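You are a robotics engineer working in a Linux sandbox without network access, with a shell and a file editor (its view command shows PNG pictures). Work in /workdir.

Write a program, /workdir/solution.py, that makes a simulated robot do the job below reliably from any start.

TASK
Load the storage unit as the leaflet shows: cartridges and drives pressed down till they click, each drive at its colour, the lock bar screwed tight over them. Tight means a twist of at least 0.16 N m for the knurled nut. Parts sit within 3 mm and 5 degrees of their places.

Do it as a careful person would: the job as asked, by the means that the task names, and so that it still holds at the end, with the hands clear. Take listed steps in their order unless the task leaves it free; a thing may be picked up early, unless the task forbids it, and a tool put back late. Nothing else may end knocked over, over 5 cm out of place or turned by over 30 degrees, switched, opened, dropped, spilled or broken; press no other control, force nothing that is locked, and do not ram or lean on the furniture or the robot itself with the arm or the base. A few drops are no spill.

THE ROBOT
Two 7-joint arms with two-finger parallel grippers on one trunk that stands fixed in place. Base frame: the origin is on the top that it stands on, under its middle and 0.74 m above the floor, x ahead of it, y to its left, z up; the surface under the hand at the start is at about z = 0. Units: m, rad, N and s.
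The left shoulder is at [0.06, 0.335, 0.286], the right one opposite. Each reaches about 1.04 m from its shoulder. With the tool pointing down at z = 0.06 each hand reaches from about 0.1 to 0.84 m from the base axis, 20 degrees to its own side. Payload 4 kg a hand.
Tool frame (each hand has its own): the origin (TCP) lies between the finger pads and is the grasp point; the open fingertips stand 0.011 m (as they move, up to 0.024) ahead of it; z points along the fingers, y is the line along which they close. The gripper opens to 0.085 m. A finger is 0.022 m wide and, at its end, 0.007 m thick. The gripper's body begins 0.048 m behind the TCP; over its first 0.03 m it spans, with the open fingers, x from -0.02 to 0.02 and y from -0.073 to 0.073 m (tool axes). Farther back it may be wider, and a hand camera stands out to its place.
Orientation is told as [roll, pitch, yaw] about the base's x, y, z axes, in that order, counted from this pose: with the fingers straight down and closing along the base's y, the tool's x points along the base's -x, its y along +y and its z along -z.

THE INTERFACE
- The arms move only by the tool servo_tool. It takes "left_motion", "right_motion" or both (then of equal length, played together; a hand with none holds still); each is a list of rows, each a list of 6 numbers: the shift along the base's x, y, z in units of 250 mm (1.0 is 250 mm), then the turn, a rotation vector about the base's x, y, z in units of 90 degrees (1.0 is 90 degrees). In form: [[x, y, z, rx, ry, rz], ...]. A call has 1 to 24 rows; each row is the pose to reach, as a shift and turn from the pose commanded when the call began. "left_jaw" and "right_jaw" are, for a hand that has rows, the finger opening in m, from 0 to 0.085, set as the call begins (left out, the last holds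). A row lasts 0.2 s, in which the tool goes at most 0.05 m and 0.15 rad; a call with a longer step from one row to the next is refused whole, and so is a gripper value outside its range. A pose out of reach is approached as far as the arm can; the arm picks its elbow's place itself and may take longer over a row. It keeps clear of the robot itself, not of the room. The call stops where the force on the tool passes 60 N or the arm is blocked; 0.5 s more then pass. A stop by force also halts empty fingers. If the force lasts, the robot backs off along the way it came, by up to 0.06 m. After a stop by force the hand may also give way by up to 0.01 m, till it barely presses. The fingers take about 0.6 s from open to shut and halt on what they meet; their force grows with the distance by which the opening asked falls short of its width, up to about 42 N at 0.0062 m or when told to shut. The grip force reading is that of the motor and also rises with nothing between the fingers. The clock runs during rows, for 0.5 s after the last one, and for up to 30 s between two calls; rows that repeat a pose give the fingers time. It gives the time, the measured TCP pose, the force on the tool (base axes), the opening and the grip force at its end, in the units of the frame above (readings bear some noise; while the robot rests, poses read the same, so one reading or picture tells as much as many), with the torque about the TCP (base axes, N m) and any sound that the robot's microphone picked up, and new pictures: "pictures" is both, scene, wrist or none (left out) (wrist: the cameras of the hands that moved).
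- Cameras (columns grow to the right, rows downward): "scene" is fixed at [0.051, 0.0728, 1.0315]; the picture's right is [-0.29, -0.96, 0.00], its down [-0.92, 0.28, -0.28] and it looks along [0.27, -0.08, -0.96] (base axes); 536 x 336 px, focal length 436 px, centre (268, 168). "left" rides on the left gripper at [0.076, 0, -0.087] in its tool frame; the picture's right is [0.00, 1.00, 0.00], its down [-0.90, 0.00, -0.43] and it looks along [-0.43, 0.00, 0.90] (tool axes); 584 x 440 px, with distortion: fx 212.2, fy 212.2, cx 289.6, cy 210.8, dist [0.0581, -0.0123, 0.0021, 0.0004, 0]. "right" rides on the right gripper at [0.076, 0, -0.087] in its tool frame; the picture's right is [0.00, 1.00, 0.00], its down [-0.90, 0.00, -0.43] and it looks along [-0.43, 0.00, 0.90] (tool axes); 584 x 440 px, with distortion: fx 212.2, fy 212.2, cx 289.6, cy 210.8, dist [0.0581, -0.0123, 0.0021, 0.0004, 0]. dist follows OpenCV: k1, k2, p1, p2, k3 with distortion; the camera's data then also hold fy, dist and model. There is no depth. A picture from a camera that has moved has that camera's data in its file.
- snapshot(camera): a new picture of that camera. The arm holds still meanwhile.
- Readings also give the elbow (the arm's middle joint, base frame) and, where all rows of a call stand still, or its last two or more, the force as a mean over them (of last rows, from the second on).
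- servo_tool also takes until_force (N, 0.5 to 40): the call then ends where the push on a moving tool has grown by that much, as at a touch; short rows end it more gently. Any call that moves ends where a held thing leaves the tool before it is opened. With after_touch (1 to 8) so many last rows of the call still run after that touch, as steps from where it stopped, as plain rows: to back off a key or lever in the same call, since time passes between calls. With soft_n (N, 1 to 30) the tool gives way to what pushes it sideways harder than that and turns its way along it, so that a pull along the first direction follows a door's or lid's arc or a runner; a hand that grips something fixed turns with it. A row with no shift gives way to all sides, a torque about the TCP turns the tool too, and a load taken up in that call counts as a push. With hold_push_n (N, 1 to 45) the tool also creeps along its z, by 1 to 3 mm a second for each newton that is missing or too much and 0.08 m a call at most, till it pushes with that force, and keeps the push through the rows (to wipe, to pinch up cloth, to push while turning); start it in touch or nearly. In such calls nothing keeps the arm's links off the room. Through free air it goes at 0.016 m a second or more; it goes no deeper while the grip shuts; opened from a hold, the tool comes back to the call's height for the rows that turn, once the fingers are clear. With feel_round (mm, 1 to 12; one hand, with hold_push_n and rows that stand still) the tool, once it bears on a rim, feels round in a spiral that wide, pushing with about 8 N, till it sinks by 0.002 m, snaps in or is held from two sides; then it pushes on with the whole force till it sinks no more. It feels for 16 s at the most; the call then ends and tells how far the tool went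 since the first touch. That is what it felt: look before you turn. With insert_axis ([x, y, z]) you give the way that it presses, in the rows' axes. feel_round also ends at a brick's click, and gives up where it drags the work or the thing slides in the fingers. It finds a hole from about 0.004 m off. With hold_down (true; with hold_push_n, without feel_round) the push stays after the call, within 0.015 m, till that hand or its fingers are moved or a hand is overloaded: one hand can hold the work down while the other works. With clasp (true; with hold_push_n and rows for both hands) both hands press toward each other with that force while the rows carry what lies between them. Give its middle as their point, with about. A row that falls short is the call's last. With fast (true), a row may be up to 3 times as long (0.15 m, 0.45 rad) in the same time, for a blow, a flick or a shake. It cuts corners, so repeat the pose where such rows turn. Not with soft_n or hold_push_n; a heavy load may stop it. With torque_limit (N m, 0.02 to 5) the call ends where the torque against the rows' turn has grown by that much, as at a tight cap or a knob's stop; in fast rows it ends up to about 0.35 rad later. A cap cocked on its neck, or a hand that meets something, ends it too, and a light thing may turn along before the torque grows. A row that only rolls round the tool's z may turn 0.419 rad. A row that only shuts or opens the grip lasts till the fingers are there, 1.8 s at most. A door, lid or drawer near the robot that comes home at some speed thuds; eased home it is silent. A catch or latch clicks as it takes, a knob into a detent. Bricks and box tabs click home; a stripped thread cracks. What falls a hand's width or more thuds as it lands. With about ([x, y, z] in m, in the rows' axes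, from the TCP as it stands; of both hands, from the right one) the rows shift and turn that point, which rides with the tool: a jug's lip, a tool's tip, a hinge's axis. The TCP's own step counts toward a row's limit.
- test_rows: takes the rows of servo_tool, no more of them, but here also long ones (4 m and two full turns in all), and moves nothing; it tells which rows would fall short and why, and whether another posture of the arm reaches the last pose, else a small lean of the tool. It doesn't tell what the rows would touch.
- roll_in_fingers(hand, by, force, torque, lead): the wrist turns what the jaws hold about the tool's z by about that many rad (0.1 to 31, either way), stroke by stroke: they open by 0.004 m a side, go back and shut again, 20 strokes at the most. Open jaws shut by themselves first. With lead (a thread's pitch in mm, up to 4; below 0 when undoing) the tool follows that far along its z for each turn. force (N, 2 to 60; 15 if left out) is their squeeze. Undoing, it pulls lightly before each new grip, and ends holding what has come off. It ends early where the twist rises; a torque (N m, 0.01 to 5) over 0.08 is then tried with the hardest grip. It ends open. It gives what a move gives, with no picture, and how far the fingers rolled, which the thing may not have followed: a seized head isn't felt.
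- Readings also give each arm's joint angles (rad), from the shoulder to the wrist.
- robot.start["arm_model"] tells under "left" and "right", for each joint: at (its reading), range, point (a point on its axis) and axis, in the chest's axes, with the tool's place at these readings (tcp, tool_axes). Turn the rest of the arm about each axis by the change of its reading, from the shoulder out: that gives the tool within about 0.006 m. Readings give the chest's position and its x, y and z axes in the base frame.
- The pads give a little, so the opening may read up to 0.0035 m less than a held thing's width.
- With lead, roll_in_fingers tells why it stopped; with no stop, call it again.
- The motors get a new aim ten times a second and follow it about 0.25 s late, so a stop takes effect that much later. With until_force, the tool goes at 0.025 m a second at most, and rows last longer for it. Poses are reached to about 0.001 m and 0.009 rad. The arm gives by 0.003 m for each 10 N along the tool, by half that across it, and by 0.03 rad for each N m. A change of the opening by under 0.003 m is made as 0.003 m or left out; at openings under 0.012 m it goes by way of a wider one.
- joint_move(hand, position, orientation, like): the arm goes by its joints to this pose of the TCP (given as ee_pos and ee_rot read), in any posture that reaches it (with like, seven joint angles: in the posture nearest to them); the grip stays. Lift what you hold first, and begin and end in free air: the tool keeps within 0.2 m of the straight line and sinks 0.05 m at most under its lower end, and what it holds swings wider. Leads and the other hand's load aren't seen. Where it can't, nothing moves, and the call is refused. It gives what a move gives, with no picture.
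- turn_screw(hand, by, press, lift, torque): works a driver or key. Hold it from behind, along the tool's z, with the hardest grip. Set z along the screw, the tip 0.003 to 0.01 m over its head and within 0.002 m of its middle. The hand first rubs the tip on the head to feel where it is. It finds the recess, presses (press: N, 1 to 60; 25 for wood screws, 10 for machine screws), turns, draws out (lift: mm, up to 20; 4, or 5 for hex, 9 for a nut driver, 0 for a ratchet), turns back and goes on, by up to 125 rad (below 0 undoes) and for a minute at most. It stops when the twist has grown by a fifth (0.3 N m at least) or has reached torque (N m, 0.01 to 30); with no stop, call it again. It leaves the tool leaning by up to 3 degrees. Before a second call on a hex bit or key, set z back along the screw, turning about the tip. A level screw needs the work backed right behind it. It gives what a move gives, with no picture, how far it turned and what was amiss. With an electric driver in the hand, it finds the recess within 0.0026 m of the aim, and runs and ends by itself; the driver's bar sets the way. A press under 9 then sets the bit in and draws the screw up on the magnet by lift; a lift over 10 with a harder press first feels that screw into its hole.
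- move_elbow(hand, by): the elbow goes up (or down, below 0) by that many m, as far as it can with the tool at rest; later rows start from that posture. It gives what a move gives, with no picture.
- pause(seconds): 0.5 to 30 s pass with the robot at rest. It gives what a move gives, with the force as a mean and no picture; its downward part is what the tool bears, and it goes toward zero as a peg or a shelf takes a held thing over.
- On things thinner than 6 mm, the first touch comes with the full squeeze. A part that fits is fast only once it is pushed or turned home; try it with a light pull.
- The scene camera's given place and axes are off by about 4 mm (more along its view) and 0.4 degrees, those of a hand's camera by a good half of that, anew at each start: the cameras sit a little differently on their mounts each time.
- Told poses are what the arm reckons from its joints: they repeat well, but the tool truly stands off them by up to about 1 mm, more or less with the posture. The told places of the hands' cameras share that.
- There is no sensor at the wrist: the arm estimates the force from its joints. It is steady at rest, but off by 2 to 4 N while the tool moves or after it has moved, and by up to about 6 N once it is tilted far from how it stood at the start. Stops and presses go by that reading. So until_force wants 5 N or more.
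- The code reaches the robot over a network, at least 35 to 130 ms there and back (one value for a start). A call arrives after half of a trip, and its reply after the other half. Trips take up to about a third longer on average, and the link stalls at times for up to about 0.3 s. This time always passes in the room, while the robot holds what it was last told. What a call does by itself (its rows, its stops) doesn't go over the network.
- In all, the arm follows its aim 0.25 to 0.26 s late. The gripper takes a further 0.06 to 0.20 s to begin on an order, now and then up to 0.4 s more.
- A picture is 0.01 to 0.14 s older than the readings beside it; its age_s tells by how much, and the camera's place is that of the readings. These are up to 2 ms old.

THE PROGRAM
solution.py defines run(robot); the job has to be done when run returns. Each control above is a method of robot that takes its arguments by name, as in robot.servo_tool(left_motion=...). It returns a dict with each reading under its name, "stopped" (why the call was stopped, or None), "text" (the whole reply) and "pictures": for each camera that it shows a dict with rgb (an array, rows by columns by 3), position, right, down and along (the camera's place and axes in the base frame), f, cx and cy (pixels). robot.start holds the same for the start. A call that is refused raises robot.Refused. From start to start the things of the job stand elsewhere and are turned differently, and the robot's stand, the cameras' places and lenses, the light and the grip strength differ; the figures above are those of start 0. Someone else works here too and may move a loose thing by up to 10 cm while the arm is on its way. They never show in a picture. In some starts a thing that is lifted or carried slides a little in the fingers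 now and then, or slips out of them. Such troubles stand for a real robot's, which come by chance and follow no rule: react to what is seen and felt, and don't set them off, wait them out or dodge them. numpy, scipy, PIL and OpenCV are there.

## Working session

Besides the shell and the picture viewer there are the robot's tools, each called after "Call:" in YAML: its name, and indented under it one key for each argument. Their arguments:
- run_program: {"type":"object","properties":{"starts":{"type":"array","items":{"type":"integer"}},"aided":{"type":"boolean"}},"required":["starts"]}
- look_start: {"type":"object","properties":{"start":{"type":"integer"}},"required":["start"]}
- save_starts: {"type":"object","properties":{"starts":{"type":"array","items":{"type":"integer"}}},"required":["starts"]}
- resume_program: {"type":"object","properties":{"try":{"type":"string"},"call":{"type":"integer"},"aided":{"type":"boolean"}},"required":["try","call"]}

Start 0 reads:
t: 0.0
left_ee_pos: [0.3978, 0.2309, 0.3371]
left_ee_rot: [0.0, 0.0, 0.002]
left_wrist_force: [0.0, 0.0, 0.0]
left_ft_torque: [0.0, 0.0, 0.0]
left_finger_gap: 0.0852
left_grip_force: 0.0
left_joint angles: [-0.035, 0.119, -0.358, 1.644, 0.042, 1.386, 2.812]
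left_elbow: [0.107, 0.3371, 0.7042]
right_ee_pos: [0.3494, -0.1392, 0.3819]
right_ee_rot: [0.0, -0.001, 0.002]
right_wrist_force: [0.0, 0.0, 0.0]
right_ft_torque: [0.0, 0.0, 0.0]
right_finger_gap: 0.0852
right_grip_force: 0.2
right_joint angles: [0.138, 0.101, -0.496, 1.525, 0.049, 1.527, 2.51]
right_elbow: [0.1001, -0.331, 0.7051]
chest position: [-0.0002, 0.0001, 0.2857]
chest axes: [[1.0, 0.0004, 0.0], [-0.0004, 1.0, 0.0], [0.0, 0.0, 1.0]]
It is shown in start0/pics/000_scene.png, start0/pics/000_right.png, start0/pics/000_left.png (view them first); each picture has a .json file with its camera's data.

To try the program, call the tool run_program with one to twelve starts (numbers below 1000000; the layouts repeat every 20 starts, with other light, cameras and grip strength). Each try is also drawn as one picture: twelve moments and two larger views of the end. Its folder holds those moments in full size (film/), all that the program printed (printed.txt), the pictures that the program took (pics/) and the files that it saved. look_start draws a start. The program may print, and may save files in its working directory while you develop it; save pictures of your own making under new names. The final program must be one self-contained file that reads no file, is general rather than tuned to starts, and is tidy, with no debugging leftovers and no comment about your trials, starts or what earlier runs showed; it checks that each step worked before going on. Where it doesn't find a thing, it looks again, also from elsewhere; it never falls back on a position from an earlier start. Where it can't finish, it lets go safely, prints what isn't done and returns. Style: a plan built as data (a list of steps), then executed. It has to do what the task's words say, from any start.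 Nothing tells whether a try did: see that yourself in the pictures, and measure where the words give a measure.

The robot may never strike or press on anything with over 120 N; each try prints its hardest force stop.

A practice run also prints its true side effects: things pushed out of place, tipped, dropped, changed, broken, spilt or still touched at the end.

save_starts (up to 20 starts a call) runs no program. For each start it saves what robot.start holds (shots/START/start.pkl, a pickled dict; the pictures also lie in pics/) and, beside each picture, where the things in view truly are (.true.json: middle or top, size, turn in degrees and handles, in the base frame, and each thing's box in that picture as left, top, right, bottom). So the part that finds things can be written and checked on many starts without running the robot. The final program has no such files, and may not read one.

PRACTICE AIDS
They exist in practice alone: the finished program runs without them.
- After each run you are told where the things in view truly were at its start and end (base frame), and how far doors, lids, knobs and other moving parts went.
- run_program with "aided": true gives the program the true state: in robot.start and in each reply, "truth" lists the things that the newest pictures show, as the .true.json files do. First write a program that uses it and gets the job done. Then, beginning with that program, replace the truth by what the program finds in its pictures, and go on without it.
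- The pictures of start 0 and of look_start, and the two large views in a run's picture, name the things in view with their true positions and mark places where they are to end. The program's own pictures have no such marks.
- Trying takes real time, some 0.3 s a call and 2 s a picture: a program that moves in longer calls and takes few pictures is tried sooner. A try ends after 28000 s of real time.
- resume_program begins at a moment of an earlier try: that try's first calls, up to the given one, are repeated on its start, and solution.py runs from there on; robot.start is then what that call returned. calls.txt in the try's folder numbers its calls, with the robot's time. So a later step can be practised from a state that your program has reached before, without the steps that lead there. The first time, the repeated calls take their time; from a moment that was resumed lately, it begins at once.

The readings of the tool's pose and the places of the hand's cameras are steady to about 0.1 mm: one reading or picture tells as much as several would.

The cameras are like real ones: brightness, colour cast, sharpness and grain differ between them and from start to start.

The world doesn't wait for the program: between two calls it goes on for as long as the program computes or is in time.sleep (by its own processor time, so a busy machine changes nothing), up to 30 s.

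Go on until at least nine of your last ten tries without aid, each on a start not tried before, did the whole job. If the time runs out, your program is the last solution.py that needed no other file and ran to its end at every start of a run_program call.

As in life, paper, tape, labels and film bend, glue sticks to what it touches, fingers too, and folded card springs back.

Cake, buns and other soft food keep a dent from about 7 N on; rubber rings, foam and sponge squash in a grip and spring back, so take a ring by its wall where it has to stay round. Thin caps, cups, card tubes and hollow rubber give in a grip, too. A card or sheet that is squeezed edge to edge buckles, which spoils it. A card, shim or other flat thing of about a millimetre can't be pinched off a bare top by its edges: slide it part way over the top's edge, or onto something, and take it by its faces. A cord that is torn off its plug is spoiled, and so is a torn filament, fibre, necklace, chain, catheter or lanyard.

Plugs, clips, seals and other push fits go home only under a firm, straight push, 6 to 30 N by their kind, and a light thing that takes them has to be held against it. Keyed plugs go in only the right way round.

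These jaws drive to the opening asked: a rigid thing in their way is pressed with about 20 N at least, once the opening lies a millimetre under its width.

```bash
cd /workdir; ls -laR . | head -50; cat start0/pics/*.json; python3 -c "import cv2, scipy, numpy, sys; print(cv2.__version__, scipy.__version__, numpy.__version__, sys.version)"; nproc; free -g
```

```text
.:
total 16
drwxr-xr-x  4 agent agent 4096 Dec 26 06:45 .
drwxr-xr-x 22 root  root  4096 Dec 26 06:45 ..
drwxr-xr-x  2 agent agent 4096 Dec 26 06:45 pics
drwxr-xr-x  3 agent agent 4096 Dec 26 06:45 start0

./pics:
total 8
drwxr-xr-x 2 agent agent 4096 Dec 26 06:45 .
drwxr-xr-x 4 agent agent 4096 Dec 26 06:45 ..

./start0:
total 12
drwxr-xr-x 3 agent agent 4096 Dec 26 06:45 .
drwxr-xr-x 4 agent agent 4096 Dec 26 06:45 ..
drwxr-xr-x 2 agent agent 4096 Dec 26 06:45 pics

./start0/pics:
total 1000
drwxr-xr-x 2 agent agent   4096 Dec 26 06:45 .
drwxr-xr-x 3 agent agent   4096 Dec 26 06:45 ..
-rw-r--r-- 1 agent agent    273 Jan  1  1970 000_left.json
-rw-r--r-- 1 agent agent 382347 Jan  1  1970 000_left.png
-rw-r--r-- 1 agent agent    275 Jan  1  1970 000_right.json
-rw-r--r-- 1 agent agent 338678 Jan  1  1970 000_right.png
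-rw-r--r-- 1 agent agent    197 Jan  1  1970 000_scene.json
-rw-r--r-- 1 agent agent 274817 Jan  1  1970 000_scene.png
{"position": [0.3208, 0.2307, 0.4221], "right": [-0.0022, 1.0, -0.0004], "down": [0.9026, 0.0021, 0.4304], "along": [0.4304, 0.0005, -0.9026], "f": 212.2, "cx": 289.6, "cy": 210.8, "fy": 212.2, "dist": [0.0581, -0.0123, 0.0021, 0.0004, 0], "model": "radial", "age_s": 0.03}{"position": [0.2711, -0.1384, 0.4688], "right": [-0.0018, 1.0, -0.0005], "down": [0.9024, 0.0019, 0.4307], "along": [0.4308, 0.0003, -0.9024], "f": 212.2, "cx": 289.6, "cy": 210.8, "fy": 212.2, "dist": [0.0581, -0.0123, 0.0021, 0.0004, 0], "model": "radial", "age_s": 0.041}{"position": [0.051, 0.0728, 1.0315], "right": [-0.2928, -0.9562, 0.0], "down": [-0.9181, 0.2811, -0.2793], "along": [0.267, -0.0818, -0.9602], "f": 436.1, "cx": 268.0, "cy": 168.0, "age_s": 0.052}4.12.0 1.16.1 2.3.5 3.13.15 (main, Aug  5 2026, 12:25:43) [GCC 15.3.0]
2
               total        used        free      shared  buff/cache   available
Mem:               3           0           3           0           0           3
Swap:              0           0           0
```

View /workdir/start0/pics/000_scene.png

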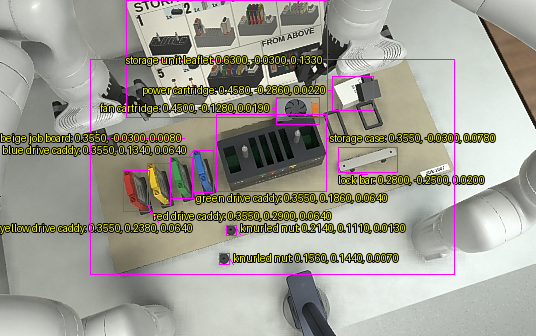

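View /workdir/start0/pics/000_right.png

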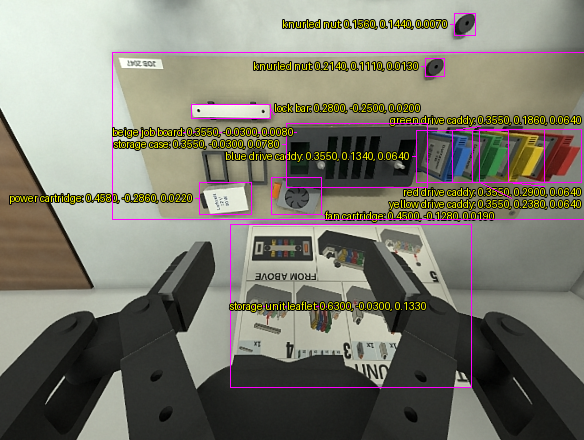

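View /workdir/start0/pics/000_left.png

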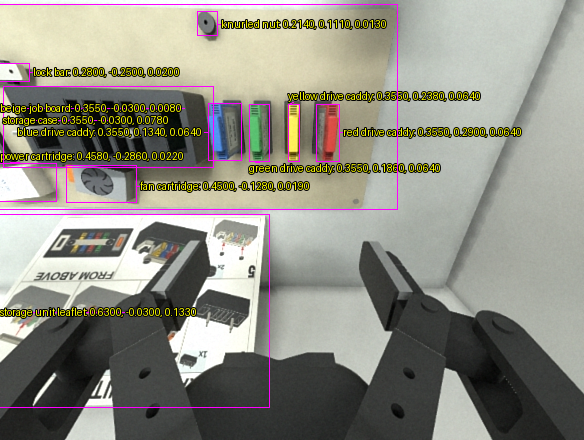

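Call:
save_starts:
  starts: [0,1,2,3,4,5,6,7,8,9,10,11,12,13,14,15,16,17,18,19]

```text
shots/0: start.pkl, pics/000_scene.true.json, pics/000_right.true.json, pics/000_left.true.json
shots/1: start.pkl, pics/000_scene.true.json, pics/000_right.true.json, pics/000_left.true.json
shots/2: start.pkl, pics/000_scene.true.json, pics/000_right.true.json, pics/000_left.true.json
shots/3: start.pkl, pics/000_scene.true.json, pics/000_right.true.json, pics/000_left.true.json
shots/4: start.pkl, pics/000_scene.true.json, pics/000_right.true.json, pics/000_left.true.json
shots/5: start.pkl, pics/000_scene.true.json, pics/000_right.true.json, pics/000_left.true.json
shots/6: start.pkl, pics/000_scene.true.json, pics/000_right.true.json, pics/000_left.true.json
shots/7: start.pkl, pics/000_scene.true.json, pics/000_right.true.json, pics/000_left.true.json
shots/8: start.pkl, pics/000_scene.true.json, pics/000_right.true.json, pics/000_left.true.json
shots/9: start.pkl, pics/000_scene.true.json, pics/000_right.true.json, pics/000_left.true.json
shots/10: start.pkl, pics/000_scene.true.json, pics/000_right.true.json, pics/000_left.true.json
shots/11: start.pkl, pics/000_scene.true.json, pics/000_right.true.json, pics/000_left.true.json
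shots/12: start.pkl, pics/000_scene.true.json, pics/000_right.true.json, pics/000_left.true.json
shots/13: start.pkl, pics/000_scene.true.json, pics/000_right.true.json, pics/000_left.true.json
shots/14: start.pkl, pics/000_scene.true.json, pics/000_right.true.json, pics/000_left.true.json
shots/15: start.pkl, pics/000_scene.true.json, pics/000_right.true.json, pics/000_left.true.json
shots/16: start.pkl, pics/000_scene.true.json, pics/000_right.true.json, pics/000_left.true.json
shots/17: start.pkl, pics/000_scene.true.json, pics/000_right.true.json, pics/000_left.true.json
shots/18: start.pkl, pics/000_scene.true.json, pics/000_right.true.json, pics/000_left.true.json
shots/19: start.pkl, pics/000_scene.true.json, pics/000_right.true.json, pics/000_left.true.json
```

```bash
cd /workdir; ls -R shots/0; cat shots/0/pics/000_scene.true.json; python3 -c "
import pickle
d=pickle.load(open('shots/0/start.pkl','rb'))
for k,v in d.items():
    if k=='pictures':
        for c,p in v.items(): print(c,{a:(b if a!='rgb' else b.shape) for a,b in p.items()})
    else: print(k,repr(v))
"
```

```text
shots/0:
pics
start.pkl

shots/0/pics:
000_left.json
000_left.png
000_left.true.json
000_right.json
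000_right.png
000_right.true.json
000_scene.json
000_scene.png
000_scene.true.json
{"time_s": 0.0, "things": [{"name": "lock bar", "centre": [0.28, -0.25, 0.02], "size": [0.144, 0.022, 0.01], "yaw": -90.0, "tilt": 0, "foot_top_z": [0.015, 0.025], "box": [338, 147, 397, 172]}, {"name": "green drive caddy", "centre": [0.355, 0.186, 0.064], "size": [0.015, 0.074, 0.116], "yaw": -90.0, "tilt": 0, "foot_top_z": [0.006, 0.122], "box": [170, 157, 192, 198]}, {"name": "red drive caddy", "centre": [0.355, 0.29, 0.064], "size": [0.015, 0.074, 0.116], "yaw": -90.0, "tilt": 0, "foot_top_z": [0.006, 0.122], "box": [123, 170, 149, 211]}, {"name": "blue drive caddy", "centre": [0.355, 0.134, 0.064], "size": [0.015, 0.074, 0.116], "yaw": -90.0, "tilt": 0, "foot_top_z": [0.006, 0.122], "box": [193, 150, 213, 192]}, {"name": "yellow drive caddy", "centre": [0.355, 0.238, 0.064], "size": [0.015, 0.074, 0.116], "yaw": -90.0, "tilt": 0, "foot_top_z": [0.006, 0.122], "box": [147, 163, 170, 205]}, {"name": "fan cartridge", "centre": [0.45, -0.128, 0.019], "size": [0.026, 0.062, 0.104], "yaw": -77.0, "tilt": 90, "foot_top_z": [0.006, 0.032], "box": [276, 97, 319, 124]}, {"name": "power cartridge", "centre": [0.458, -0.286, 0.022], "size": [0.032, 0.056, 0.104], "yaw": -54.0, "tilt": 90, "foot_top_z": [0.006, 0.038], "box": [332, 76, 373, 110]}, {"name": "knurled nut", "centre": [0.214, 0.111, 0.013], "size": [0.024, 0.024, 0.014], "yaw": -146.0, "tilt": 0, "foot_top_z": [0.006, 0.02], "box": [226, 225, 236, 235]}, {"name": "knurled nut", "centre": [0.156, 0.144, 0.007], "size": [0.024, 0.024, 0.014], "yaw": 47.0, "tilt": 0, "foot_top_z": [0.0, 0.014], "box": [219, 253, 229, 264]}, {"name": "storage case", "centre": [0.355, -0.03, 0.078], "size": [0.232, 0.104, 0.144], "yaw": -90.0, "tilt": 0, "foot_top_z":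 [0.006, 0.15], "box": [216, 114, 326, 191]}, {"name": "beige job board", "centre": [0.355, -0.03, 0.008], "size": [0.84, 0.32, 0.015], "yaw": -90.0, "tilt": 0, "foot_top_z": [0.0, 0.015], "box": [90, 59, 454, 274]}, {"name": "storage unit leaflet", "centre": [0.63, -0.03, 0.133], "size": [0.42, 0.193, 0.265], "yaw": -90.0, "tilt": 0, "foot_top_z": [0.0, 0.265], "box": [126, 0, 327, 117]}]}stopped None
text 't: 0.0\nleft_ee_pos: [0.3978, 0.2309, 0.3371]\nleft_ee_rot: [0.0, 0.0, 0.002]\nleft_wrist_force: [0.0, 0.0, 0.0]\nleft_ft_torque: [0.0, 0.0, 0.0]\nleft_finger_gap: 0.0852\nleft_grip_force: 0.0\nleft_joint angles: [-0.035, 0.119, -0.358, 1.644, 0.042, 1.386, 2.812]\nleft_elbow: [0.107, 0.3371, 0.7042]\nright_ee_pos: [0.3494, -0.1392, 0.3819]\nright_ee_rot: [0.0, -0.001, 0.002]\nright_wrist_force: [0.0, 0.0, 0.0]\nright_ft_torque: [0.0, 0.0, 0.0]\nright_finger_gap: 0.0852\nright_grip_force: 0.2\nright_joint angles: [0.138, 0.101, -0.496, 1.525, 0.049, 1.527, 2.51]\nright_elbow: [0.1001, -0.331, 0.7051]\nchest position: [-0.0002, 0.0001, 0.2857]\nchest axes: [[1.0, 0.0004, 0.0], [-0.0004, 1.0, 0.0], [0.0, 0.0, 1.0]]'
t 0.0
left_ee_pos [0.3978, 0.2309, 0.3371]
left_ee_rot [0.0, 0.0, 0.002]
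left_wrist_force [0.0, 0.0, 0.0]
left_ft_torque [0.0, 0.0, 0.0]
left_finger_gap 0.0852
left_grip_force 0.0
left_joint angles [-0.035, 0.119, -0.358, 1.644, 0.042, 1.386, 2.812]
left_elbow [0.107, 0.3371, 0.7042]
right_ee_pos [0.3494, -0.1392, 0.3819]
right_ee_rot [0.0, -0.001, 0.002]
right_wrist_force [0.0, 0.0, 0.0]
right_ft_torque [0.0, 0.0, 0.0]
right_finger_gap 0.0852
right_grip_force 0.2
right_joint angles [0.138, 0.101, -0.496, 1.525, 0.049, 1.527, 2.51]
right_elbow [0.1001, -0.331, 0.7051]
chest position [-0.0002, 0.0001, 0.2857]
chest axes [[1.0, 0.0004, 0.0], [-0.0004, 1.0, 0.0], [0.0, 0.0, 1.0]]
scene {'position': array([0.051 , 0.0728, 1.0315]), 'right': array([-0.2928, -0.9562,  0.    ]), 'down': array([-0.9181,  0.2811, -0.2793]), 'along': array([ 0.267 , -0.0818, -0.9602]), 'f': 436.1, 'cx': 268.0, 'cy': 168.0, 'age_s': 0.052, 'rgb': (336, 536, 3)}
right {'position': array([ 0.2711, -0.1384,  0.4688]), 'right': array([-1.8e-03,  1.0e+00, -5.0e-04]), 'down': array([0.9024, 0.0019, 0.4307]), 'along': array([ 4.308e-01,  3.000e-04, -9.024e-01]), 'f': 212.2, 'cx': 289.6, 'cy': 210.8, 'fy': 212.2, 'dist': array([ 0.0581, -0.0123,  0.0021,  0.0004,  0.    ]), 'model': 'radial', 'age_s': 0.041, 'rgb': (440, 584, 3)}
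left {'position': array([0.3208, 0.2307, 0.4221]), 'right': array([-2.2e-03,  1.0e+00, -4.0e-04]), 'down': array([0.9026, 0.0021, 0.4304]), 'along': array([ 4.304e-01,  5.000e-04, -9.026e-01]), 'f': 212.2, 'cx': 289.6, 'cy': 210.8, 'fy': 212.2, 'dist': array([ 0.0581, -0.0123,  0.0021,  0.0004,  0.    ]), 'model': 'radial', 'age_s': 0.03, 'rgb': (440, 584, 3)}
arm_model {'left': {'at': [-0.03421, 0.11816, -0.35832, 1.64445, 0.04189, 1.38579, 2.81138], 'range': [[-3.05433, 3.05433], [-2.19911, 2.19911], [-3.05433, 3.05433], [0.03491, 2.53073], [-3.05433, 3.05433], [-2.04204, 2.04204], [-3.05433, 3.05433]], 'point': [[0.06, 0.33, -0.1283], [0.0598, 0.3354, 0.0], [0.0844, 0.3426, 0.2089], [0.1072, 0.3374, 0.4181], [0.299, 0.265, 0.3802], [0.3975, 0.2312, 0.3608], [0.3976, 0.2309, 0.1934]], 'axis': [[0.0, 0.0, -1.0], [-0.0341, 0.9994, 0.0], [0.1178, 0.004, 0.993], [0.316, 0.9479, -0.0413], [0.9302, -0.3181, -0.1832], [0.3236, 0.9462, -0.0002], [0.0006, -0.0004, -1.0]], 'slides': [False, False, False, False, False, False, False], 'tcp': [0.3976, 0.2309, 0.0513], 'tool_axes': [[-1.0, -0.0008, -0.0006], [-0.0008, 1.0, -0.0004], [0.0006, -0.0004, -1.0]]}, 'right': {'at': [0.13806, 0.10053, -0.4948, 1.52559, 0.04852, 1.52681, 2.50909], 'range': [[-3.05433, 3.05433], [-2.19911, 2.19911], [-3.05433, 3.05433], [0.03491, 2.53073], [-3.05433, 3.05433], [-2.04204, 2.04204], [-3.05433, 3.05433]], 'point': [[0.06, -0.33, -0.1283], [0.0607, -0.3353, 0.0], [0.0825, -0.3387, 0.2094], [0.0997, -0.3307, 0.419], [0.2638, -0.2024, 0.4103], [0.349, -0.1396, 0.4057], [0.3491, -0.1395, 0.2383]], 'axis': [[0.0, 0.0, 1.0], [-0.1377, 0.9905, 0.0], [-0.0993, -0.0138, -0.995], [-0.5892, 0.8066, 0.0476], [-0.8055, -0.591, 0.0431], [-0.5916, 0.8063, -0.0009], [-0.0013, 0.0002, 1.0]], 'slides': [False, False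, False, False, False, False, False], 'tcp': [0.3493, -0.1395, 0.0962], 'tool_axes': [[-1.0, -0.0005, -0.0013], [-0.0005, 1.0, -0.0002], [0.0013, -0.0002, -1.0]]}}
```

```bash
cd /workdir; mkdir -p tmp; python3 -c "
import pickle,cv2,numpy as np
ims=[]
for s in range(20):
    d=pickle.load(open(f'shots/{s}/start.pkl','rb'))
    im=d['pictures']['scene']['rgb'][:,:,::-1].copy()
    cv2.putText(im,str(s),(5,25),0,0.9,(0,0,255),2)
    ims.append(im)
print([i.shape for i in ims])
ims=[cv2.resize(i,(536,336)) for i in ims]
for k in range(2):
    sub=ims[k*10:k*10+10]+[np.zeros_like(ims[0])]*2
    cv2.imwrite(f'tmp/scenes{k}.png',np.vstack([np.hstack(sub[r*3:r*3+3]) for r in range(4)]))
"
```

```text
[(336, 536, 3), (336, 536, 3), (336, 536, 3), (336, 536, 3), (336, 536, 3), (336, 536, 3), (336, 536, 3), (336, 536, 3), (336, 536, 3), (336, 536, 3), (336, 536, 3), (336, 536, 3), (336, 536, 3), (336, 536, 3), (336, 536, 3), (336, 536, 3), (336, 536, 3), (336, 536, 3), (336, 536, 3), (336, 536, 3)]
```

View /workdir/tmp/scenes0.png

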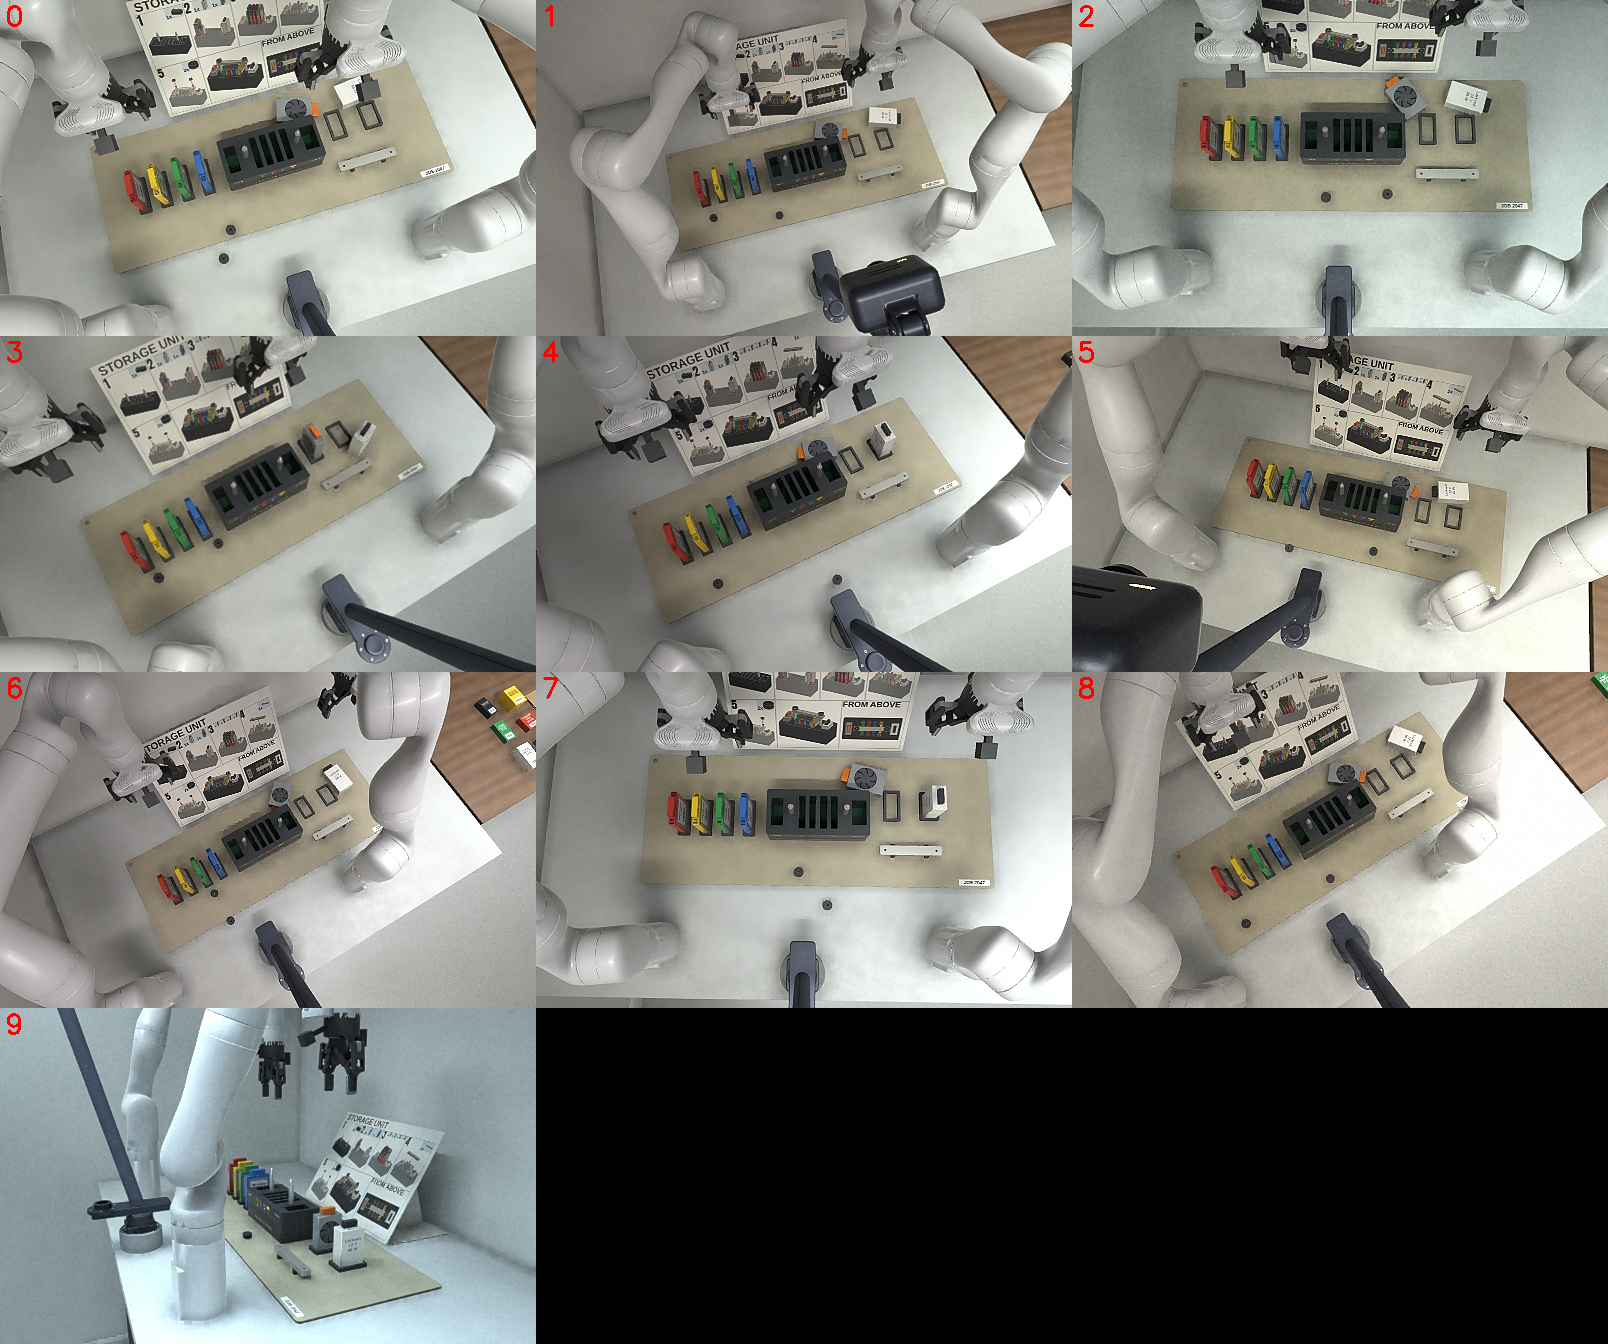

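View /workdir/tmp/scenes1.png

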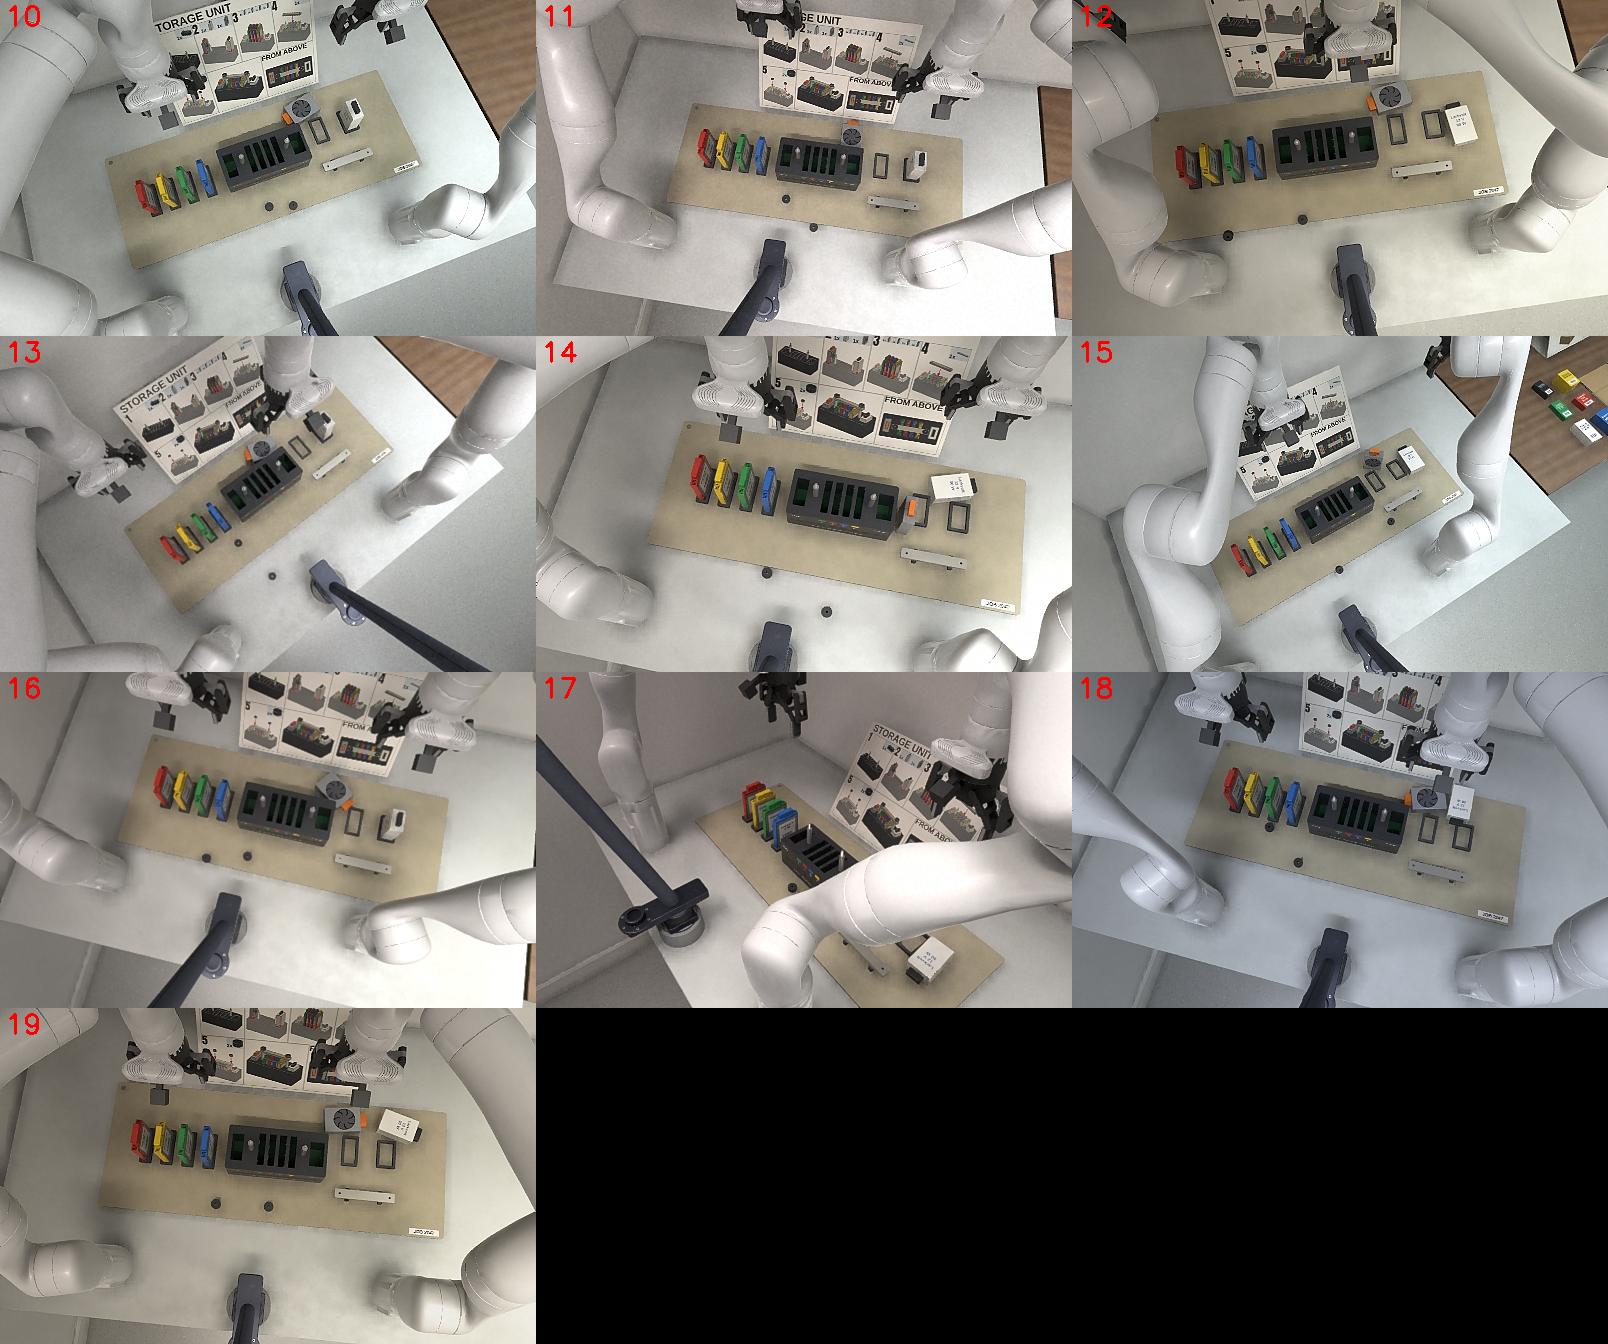

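```bash
cd /workdir; python3 -c "
import json,pickle,numpy as np
for s in range(20):
    T={}
    for c in ['scene','left','right']:
        for t in json.load(open(f'shots/{s}/pics/000_{c}.true.json'))['things']:
            T[(t['name'],tuple(t['centre']))]=t
    d=pickle.load(open(f'shots/{s}/start.pkl','rb'))
    print('--',s,d['left_ee_pos'],d['right_ee_pos'],d['chest position'], round(d['pictures']['left']['f']),round(d['pictures']['right']['f']))
    print('; '.join(f\"{t['name'].replace(' drive caddy','').replace('storage ','').replace(' cartridge','').replace('knurled ','')} {t['centre']} {t['yaw']:.0f}\"+(f\" t{t['tilt']}\" if t['tilt'] else '') for k,t in sorted(T.items())))
"
```

```text
-- 0 [0.3978, 0.2309, 0.3371] [0.3494, -0.1392, 0.3819] [-0.0002, 0.0001, 0.2857] 212 212
beige job board [0.355, -0.03, 0.008] -90; blue [0.355, 0.134, 0.064] -90; fan [0.45, -0.128, 0.019] -77 t90; green [0.355, 0.186, 0.064] -90; nut [0.156, 0.144, 0.007] 47; nut [0.214, 0.111, 0.013] -146; lock bar [0.28, -0.25, 0.02] -90; power [0.458, -0.286, 0.022] -54 t90; red [0.355, 0.29, 0.064] -90; case [0.355, -0.03, 0.078] -90; unit leaflet [0.63, -0.03, 0.133] -90; yellow [0.355, 0.238, 0.064] -90
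-- 1 [0.4382, 0.1388, 0.3158] [0.4105, -0.2073, 0.3735] [-0.0, 0.0001, 0.2857] 212 212
beige job board [0.355, -0.03, 0.008] -90; blue [0.355, 0.134, 0.064] -90; fan [0.452, -0.142, 0.019] -85 t90; green [0.355, 0.186, 0.064] -90; nut [0.227, 0.083, 0.013] -36; nut [0.269, 0.276, 0.013] -107; lock bar [0.28, -0.25, 0.02] -90; power [0.457, -0.324, 0.022] -81 t90; red [0.355, 0.29, 0.064] -90; case [0.355, -0.03, 0.078] -90; unit leaflet [0.63, -0.03, 0.133] -90; yellow [0.355, 0.238, 0.064] -90
-- 2 [0.4334, 0.1542, 0.3287] [0.4945, -0.2262, 0.3046] [-0.0001, -0.0002, 0.2858] 212 212
beige job board [0.355, -0.03, 0.008] -90; blue [0.355, 0.134, 0.064] -90; fan [0.466, -0.153, 0.019] 33 t90; green [0.355, 0.186, 0.064] -90; nut [0.225, 0.03, 0.013] -109; nut [0.233, -0.112, 0.013] -166; lock bar [0.28, -0.25, 0.02] -90; power [0.46, -0.308, 0.022] -79 t90; red [0.355, 0.29, 0.064] -90; case [0.355, -0.03, 0.078] -90; unit leaflet [0.63, -0.03, 0.133] -90; yellow [0.355, 0.238, 0.064] -90
-- 3 [0.4407, 0.3177, 0.3656] [0.4548, -0.0709, 0.2945] [-0.0002, 0.0001, 0.2857] 212 212
beige job board [0.355, 0.02, 0.008] -90; blue [0.355, 0.184, 0.064] -90; fan [0.39, -0.16, 0.058] -90; green [0.355, 0.236, 0.064] -90; nut [0.284, 0.328, 0.013] -171; nut [0.287, 0.169, 0.013] 155; lock bar [0.28, -0.2, 0.02] -90; power [0.334, -0.271, 0.058] 24; red [0.355, 0.34, 0.064] -90; case [0.355, 0.02, 0.078] -90; unit leaflet [0.63, 0.02, 0.133] -90; yellow [0.355, 0.288, 0.064] -90
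-- 4 [0.4138, 0.2011, 0.3632] [0.358, -0.1125, 0.3675] [-0.0001, -0.0002, 0.2859] 212 212
beige job board [0.355, -0.03, 0.008] -90; blue [0.355, 0.134, 0.064] -90; fan [0.452, -0.133, 0.019] 70 t90; green [0.355, 0.186, 0.064] -90; nut [0.115, -0.023, 0.007] -165; nut [0.23, 0.242, 0.013] -23; lock bar [0.28, -0.25, 0.02] -90; power [0.39, -0.3, 0.058] -90; red [0.355, 0.29, 0.064] -90; case [0.355, -0.03, 0.078] -90; unit leaflet [0.631, -0.008, 0.133] -90; yellow [0.355, 0.238, 0.064] -90
-- 5 [0.4537, 0.0737, 0.379] [0.4358, -0.3247, 0.277] [0.0002, -0.0001, 0.2855] 212 212
beige job board [0.305, -0.08, 0.008] -90; blue [0.305, 0.084, 0.064] -90; fan [0.398, -0.183, 0.019] -78 t90; green [0.305, 0.136, 0.064] -90; nut [0.135, 0.093, 0.009] 116 t12; nut [0.182, -0.142, 0.013] 178; lock bar [0.23, -0.3, 0.02] -90; power [0.411, -0.326, 0.022] 78 t90; red [0.305, 0.24, 0.064] -90; case [0.305, -0.08, 0.078] -90; unit leaflet [0.58, -0.08, 0.133] -90; yellow [0.305, 0.188, 0.064] -90
-- 6 [0.4535, 0.0741, 0.3491] [0.4604, -0.4648, 0.2845] [-0.0001, 0.0, 0.2858] 212 212
beige job board [0.305, -0.13, 0.008] -90; blue [0.305, 0.034, 0.064] -90; fan [0.407, -0.254, 0.019] 113 t90; green [0.305, 0.086, 0.064] -90; nut [0.137, 0.078, 0.01] 125 t31; nut [0.233, 0.083, 0.013] -130; lock bar [0.23, -0.35, 0.02] -90; power [0.374, -0.456, 0.022] 13 t90; red [0.305, 0.19, 0.064] -90; case [0.305, -0.13, 0.078] -90; unit leaflet [0.58, -0.13, 0.133] -90; yellow [0.305, 0.138, 0.064] -90
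-- 7 [0.4304, 0.161, 0.303] [0.466, -0.2807, 0.2848] [0.0001, -0.0001, 0.2858] 212 212
beige job board [0.355, -0.03, 0.008] -90; blue [0.355, 0.134, 0.064] -90; fan [0.453, -0.14, 0.019] 71 t90; green [0.355, 0.186, 0.064] -90; nut [0.15, -0.055, 0.007] 36; nut [0.226, 0.013, 0.013] -54; lock bar [0.28, -0.25, 0.02] -90; power [0.39, -0.3, 0.058] -90; red [0.355, 0.29, 0.064] -90; case [0.355, -0.03, 0.078] -90; unit leaflet [0.63, -0.03, 0.133] -90; yellow [0.355, 0.238, 0.064] -90
-- 8 [0.4597, -0.0165, 0.3865] [0.4831, -0.487, 0.2781] [0.0, -0.0001, 0.286] 212 212
beige job board [0.305, -0.13, 0.008] -90; blue [0.305, 0.034, 0.064] -90; fan [0.399, -0.245, 0.02] 49 t89; green [0.305, 0.086, 0.064] -90; nut [0.172, -0.047, 0.013] 106; nut [0.189, 0.203, 0.013] -95; lock bar [0.23, -0.35, 0.02] -90; power [0.394, -0.451, 0.022] -141 t90; red [0.305, 0.19, 0.064] -90; case [0.305, -0.13, 0.078] -90; unit leaflet [0.58, -0.13, 0.133] -90; yellow [0.305, 0.138, 0.064] -90
-- 9 [0.4209, 0.1851, 0.3295] [0.4099, -0.2084, 0.3764] [-0.0002, 0.0, 0.2859] 212 212
beige job board [0.355, -0.03, 0.008] -90; blue [0.355, 0.134, 0.064] -90; fan [0.39, -0.21, 0.058] -90; green [0.355, 0.186, 0.064] -90; nut [0.212, 0.207, 0.013] -174; nut [0.244, -0.074, 0.013] 36; lock bar [0.28, -0.25, 0.02] -90; power [0.39, -0.3, 0.058] -90; red [0.355, 0.29, 0.064] -90; case [0.355, -0.03, 0.078] -90; unit leaflet [0.63, -0.03, 0.133] -90; yellow [0.355, 0.238, 0.064] -90
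-- 10 [0.4399, 0.1323, 0.3382] [0.4643, -0.2827, 0.334] [-0.0, 0.0001, 0.2857] 212 212
beige job board [0.355, -0.03, 0.008] -90; blue [0.355, 0.134, 0.064] -90; fan [0.461, -0.177, 0.019] 94 t90; green [0.355, 0.186, 0.064] -90; nut [0.212, -0.062, 0.013] 63; nut [0.231, 0.0, 0.013] 133; lock bar [0.28, -0.25, 0.02] -90; power [0.39, -0.3, 0.058] -90; red [0.355, 0.29, 0.064] -90; case [0.355, -0.03, 0.078] -90; unit leaflet [0.631, -0.058, 0.133] -90; yellow [0.355, 0.238, 0.064] -90
-- 11 [0.5377, 0.0767, 0.2911] [0.3706, -0.2728, 0.3481] [0.0001, 0.0001, 0.2857] 212 212
beige job board [0.305, -0.08, 0.008] -90; blue [0.305, 0.084, 0.064] -90; fan [0.414, -0.164, 0.019] 12 t90; green [0.305, 0.136, 0.064] -90; nut [0.133, -0.089, 0.007] -177; nut [0.2, -0.001, 0.013] -38; lock bar [0.23, -0.3, 0.02] -90; power [0.34, -0.35, 0.058] -90; red [0.305, 0.24, 0.064] -90; case [0.305, -0.08, 0.078] -90; unit leaflet [0.58, -0.08, 0.133] -90; yellow [0.305, 0.188, 0.064] -90
-- 12 [0.4872, 0.4147, 0.3162] [0.3742, -0.0404, 0.3777] [-0.0001, -0.0001, 0.2857] 212 212
beige job board [0.305, 0.02, 0.008] -90; blue [0.305, 0.184, 0.064] -90; fan [0.418, -0.15, 0.019] 92 t90; green [0.305, 0.236, 0.064] -90; nut [0.14, 0.272, 0.011] -123 t37; nut [0.151, 0.096, 0.013] 138; lock bar [0.23, -0.2, 0.02] -90; power [0.331, -0.309, 0.022] 15 t90; red [0.305, 0.34, 0.064] -90; case [0.305, 0.02, 0.078] -90; unit leaflet [0.58, 0.02, 0.133] -90; yellow [0.305, 0.288, 0.064] -90
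-- 13 [0.4843, 0.246, 0.3206] [0.3632, -0.1, 0.3767] [0.0001, 0.0, 0.2858] 212 212
beige job board [0.355, -0.03, 0.008] -90; blue [0.355, 0.134, 0.064] -90; fan [0.455, -0.1, 0.019] 69 t90; green [0.355, 0.186, 0.064] -90; nut [0.121, 0.111, 0.007] -14; nut [0.261, 0.133, 0.013] -142; lock bar [0.28, -0.25, 0.02] -90; power [0.39, -0.3, 0.058] -90; red [0.355, 0.29, 0.064] -90; case [0.355, -0.03, 0.078] -90; unit leaflet [0.63, -0.03, 0.133] -90; yellow [0.355, 0.238, 0.064] -90
-- 14 [0.3646, 0.0922, 0.3643] [0.467, -0.2784, 0.3155] [-0.0001, -0.0001, 0.2857] 212 212
beige job board [0.355, -0.08, 0.008] -90; blue [0.355, 0.084, 0.064] -90; fan [0.357, -0.225, 0.058] 88; green [0.355, 0.136, 0.064] -90; nut [0.122, -0.089, 0.007] 110; nut [0.18, 0.055, 0.007] -45; lock bar [0.28, -0.3, 0.02] -90; power [0.455, -0.328, 0.022] -134 t90; red [0.355, 0.24, 0.064] -90; case [0.355, -0.08, 0.078] -90; unit leaflet [0.63, -0.08, 0.133] -90; yellow [0.355, 0.188, 0.064] -90
-- 15 [0.4572, -0.0485, 0.3803] [0.4794, -0.5657, 0.3149] [0.0, -0.0001, 0.2858] 212 212
beige job board [0.355, -0.13, 0.008] -90; blue [0.355, 0.034, 0.064] -90; fan [0.446, -0.334, 0.058] 142; green [0.355, 0.086, 0.064] -90; nut [0.19, -0.048, 0.011] 91 t36; nut [0.238, -0.273, 0.013] 163; lock bar [0.28, -0.35, 0.02] -90; power [0.398, -0.458, 0.022] 6 t90; red [0.355, 0.19, 0.064] -90; case [0.355, -0.13, 0.078] -90; unit leaflet [0.63, -0.13, 0.133] -90; yellow [0.355, 0.138, 0.064] -90
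-- 16 [0.3555, 0.1204, 0.3696] [0.3745, -0.2657, 0.3743] [-0.0001, 0.0001, 0.286] 212 212
beige job board [0.305, -0.08, 0.008] -90; blue [0.305, 0.084, 0.064] -90; fan [0.404, -0.197, 0.02] 53 t89; green [0.305, 0.136, 0.064] -90; nut [0.154, 0.095, 0.013] -175; nut [0.183, -0.007, 0.013] -97; lock bar [0.23, -0.3, 0.02] -90; power [0.34, -0.35, 0.058] -90; red [0.305, 0.24, 0.064] -90; case [0.305, -0.08, 0.078] -90; unit leaflet [0.582, -0.116, 0.133] -90; yellow [0.305, 0.188, 0.064] -90
-- 17 [0.3654, 0.0899, 0.36] [0.4155, -0.3513, 0.3397] [-0.0001, -0.0001, 0.2859] 212 212
beige job board [0.355, -0.08, 0.008] -90; blue [0.355, 0.084, 0.064] -90; fan [0.39, -0.26, 0.058] -90; green [0.355, 0.136, 0.064] -90; nut [0.267, -0.064, 0.013] -119; nut [0.268, -0.137, 0.013] -49; lock bar [0.28, -0.3, 0.02] -90; power [0.366, -0.406, 0.022] 175 t90; red [0.355, 0.24, 0.064] -90; case [0.355, -0.08, 0.078] -90; unit leaflet [0.632, -0.096, 0.133] -90; yellow [0.355, 0.188, 0.064] -90
-- 18 [0.3721, 0.2705, 0.319] [0.3597, -0.1102, 0.3581] [0.0, 0.0002, 0.2859] 212 212
beige job board [0.355, 0.02, 0.008] -90; blue [0.355, 0.184, 0.064] -90; fan [0.463, -0.135, 0.019] 80 t90; green [0.355, 0.236, 0.064] -90; nut [0.219, 0.139, 0.013] 57; nut [0.291, 0.237, 0.013] 77; lock bar [0.28, -0.2, 0.02] -90; power [0.465, -0.225, 0.022] 105 t90; red [0.355, 0.34, 0.064] -90; case [0.355, 0.02, 0.078] -90; unit leaflet [0.63, 0.02, 0.133] -90; yellow [0.355, 0.288, 0.064] -90
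-- 19 [0.4286, 0.1667, 0.3022] [0.4374, -0.1429, 0.3545] [-0.0001, 0.0001, 0.2858] 212 212
beige job board [0.355, -0.03, 0.008] -90; blue [0.355, 0.134, 0.064] -90; fan [0.464, -0.192, 0.019] -56 t90; green [0.355, 0.186, 0.064] -90; nut [0.226, 0.104, 0.013] 171; nut [0.232, -0.023, 0.013] 178; lock bar [0.28, -0.25, 0.02] -90; power [0.458, -0.329, 0.022] -78 t90; red [0.355, 0.29, 0.064] -90; case [0.355, -0.03, 0.078] -90; unit leaflet [0.63, -0.03, 0.133] -90; yellow [0.355, 0.238, 0.064] -90
```

```bash
cd /workdir; mkdir -p dev; cat > dev/base.py <<'EOF'
import numpy as np, cv2, pickle
from scipy.spatial.transform import Rotation as Rot
DOWN = np.diag([-1.0, 1.0, -1.0])
def rpy(r=0, p=0, y=0):
    return Rot.from_euler('xyz', [r, p, y], degrees=True).as_matrix() @ DOWN
class Arm:
    def __init__(s, robot, side):
        s.robot, s.side = robot, side
        s.last = robot.start
        s.sync()
    def sync(s):
        s.p, s.R = s.pose()
    def pose(s):
        r = s.last
        return np.array(r[s.side+'_ee_pos']), Rot.from_euler('xyz', r[s.side+'_ee_rot']).as_matrix() @ DOWN
    def go(s, p=None, R=None, jaw=None, step=0.04, hold=0, **kw):
        p = s.p if p is None else np.array(p, float); R = s.R if R is None else R
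        while True:
            d = p - s.p; w = Rot.from_matrix(R @ s.R.T).as_rotvec()
            n = max(1, int(np.ceil(max(np.linalg.norm(d)/step, np.linalg.norm(w)/0.13))))
            m = min(n, 24-hold)
            rows = [list(d*(i+1)/n/0.25) + list(w*(i+1)/n/(np.pi/2)) for i in range(m)]
            rows += [rows[-1]]*hold
            a = {s.side+'_motion': [[float(v) for v in r] for r in rows]}
            if jaw is not None: a[s.side+'_jaw'] = jaw
            s.last = s.robot.servo_tool(**a, **kw)
            if s.last['stopped']:
                s.sync(); return s.last
            s.p = s.p + d*m/n; s.R = Rot.from_rotvec(w*m/n).as_matrix() @ s.R
            if m == n: return s.last
    def snap(s):
        return s.robot.snapshot(camera=s.side)['pictures'][s.side]
EOF
cat dev/base.py > solution.py; cat >> solution.py <<'EOF'
def run(robot):
    L, R = Arm(robot,'left'), Arm(robot,'right')
    P=[]
    def shot(a,p,Rm):
        r=a.go(p,Rm,hold=1)
        print(r['stopped'], a.pose()[0], p, r[a.side+'_ee_rot'], r['t'])
        P.append(a.snap())
    L.go([0.35,0.42,0.35])
    R.go([0.45,-0.1,0.38], rpy(0,-40,0))
    shot(R,[0.55,-0.03,0.30], rpy(0,-50,0))
    for y in (0.10,-0.03,-0.16):
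        shot(R,[0.645,y,0.27], rpy(0,-55,0))
    for y in (-0.16,-0.03,0.10):
        shot(R,[0.585,y,0.19], rpy(0,-35,0))
    R.go([0.45,-0.03,0.30], rpy(0,0,0))
    for y in (0.05,-0.03,-0.11):
        shot(R,[0.43,y,0.18], rpy(0,0,0))
    shot(R,[0.36,-0.03,0.18], rpy(0,0,0))
    shot(R,[0.30,-0.03,0.17], rpy(0,-30,0))
    shot(R,[0.30,-0.03,0.11], rpy(0,-30,0)) if 0 else None
    R.go([0.35,-0.03,0.2], rpy(0,0,0))
    shot(R,[0.35,-0.25,0.2], rpy(0,0,0))
    shot(R,[0.32,-0.25,0.08], rpy(0,0,0))
    shot(R,[0.46,-0.29,0.08], rpy(0,0,0))
    shot(R,[0.48,-0.16,0.16], rpy(0,0,0))
    R.go([0.35,-0.3,0.3], rpy(0,0,0))
    shot(L,[0.40,0.21,0.18], rpy(0,0,0))
    shot(L,[0.30,0.21,0.18], rpy(0,0,0))
    shot(L,[0.22,0.13,0.18], rpy(0,0,0))
    shot(L,[0.22,0.13,0.06], rpy(0,0,0))
    print(L.last['text'])
    print([k for k in L.last])
    print(dir(robot))
    pickle.dump(P,open('P.pkl','wb'))
EOF
```

```text
(no output)
```

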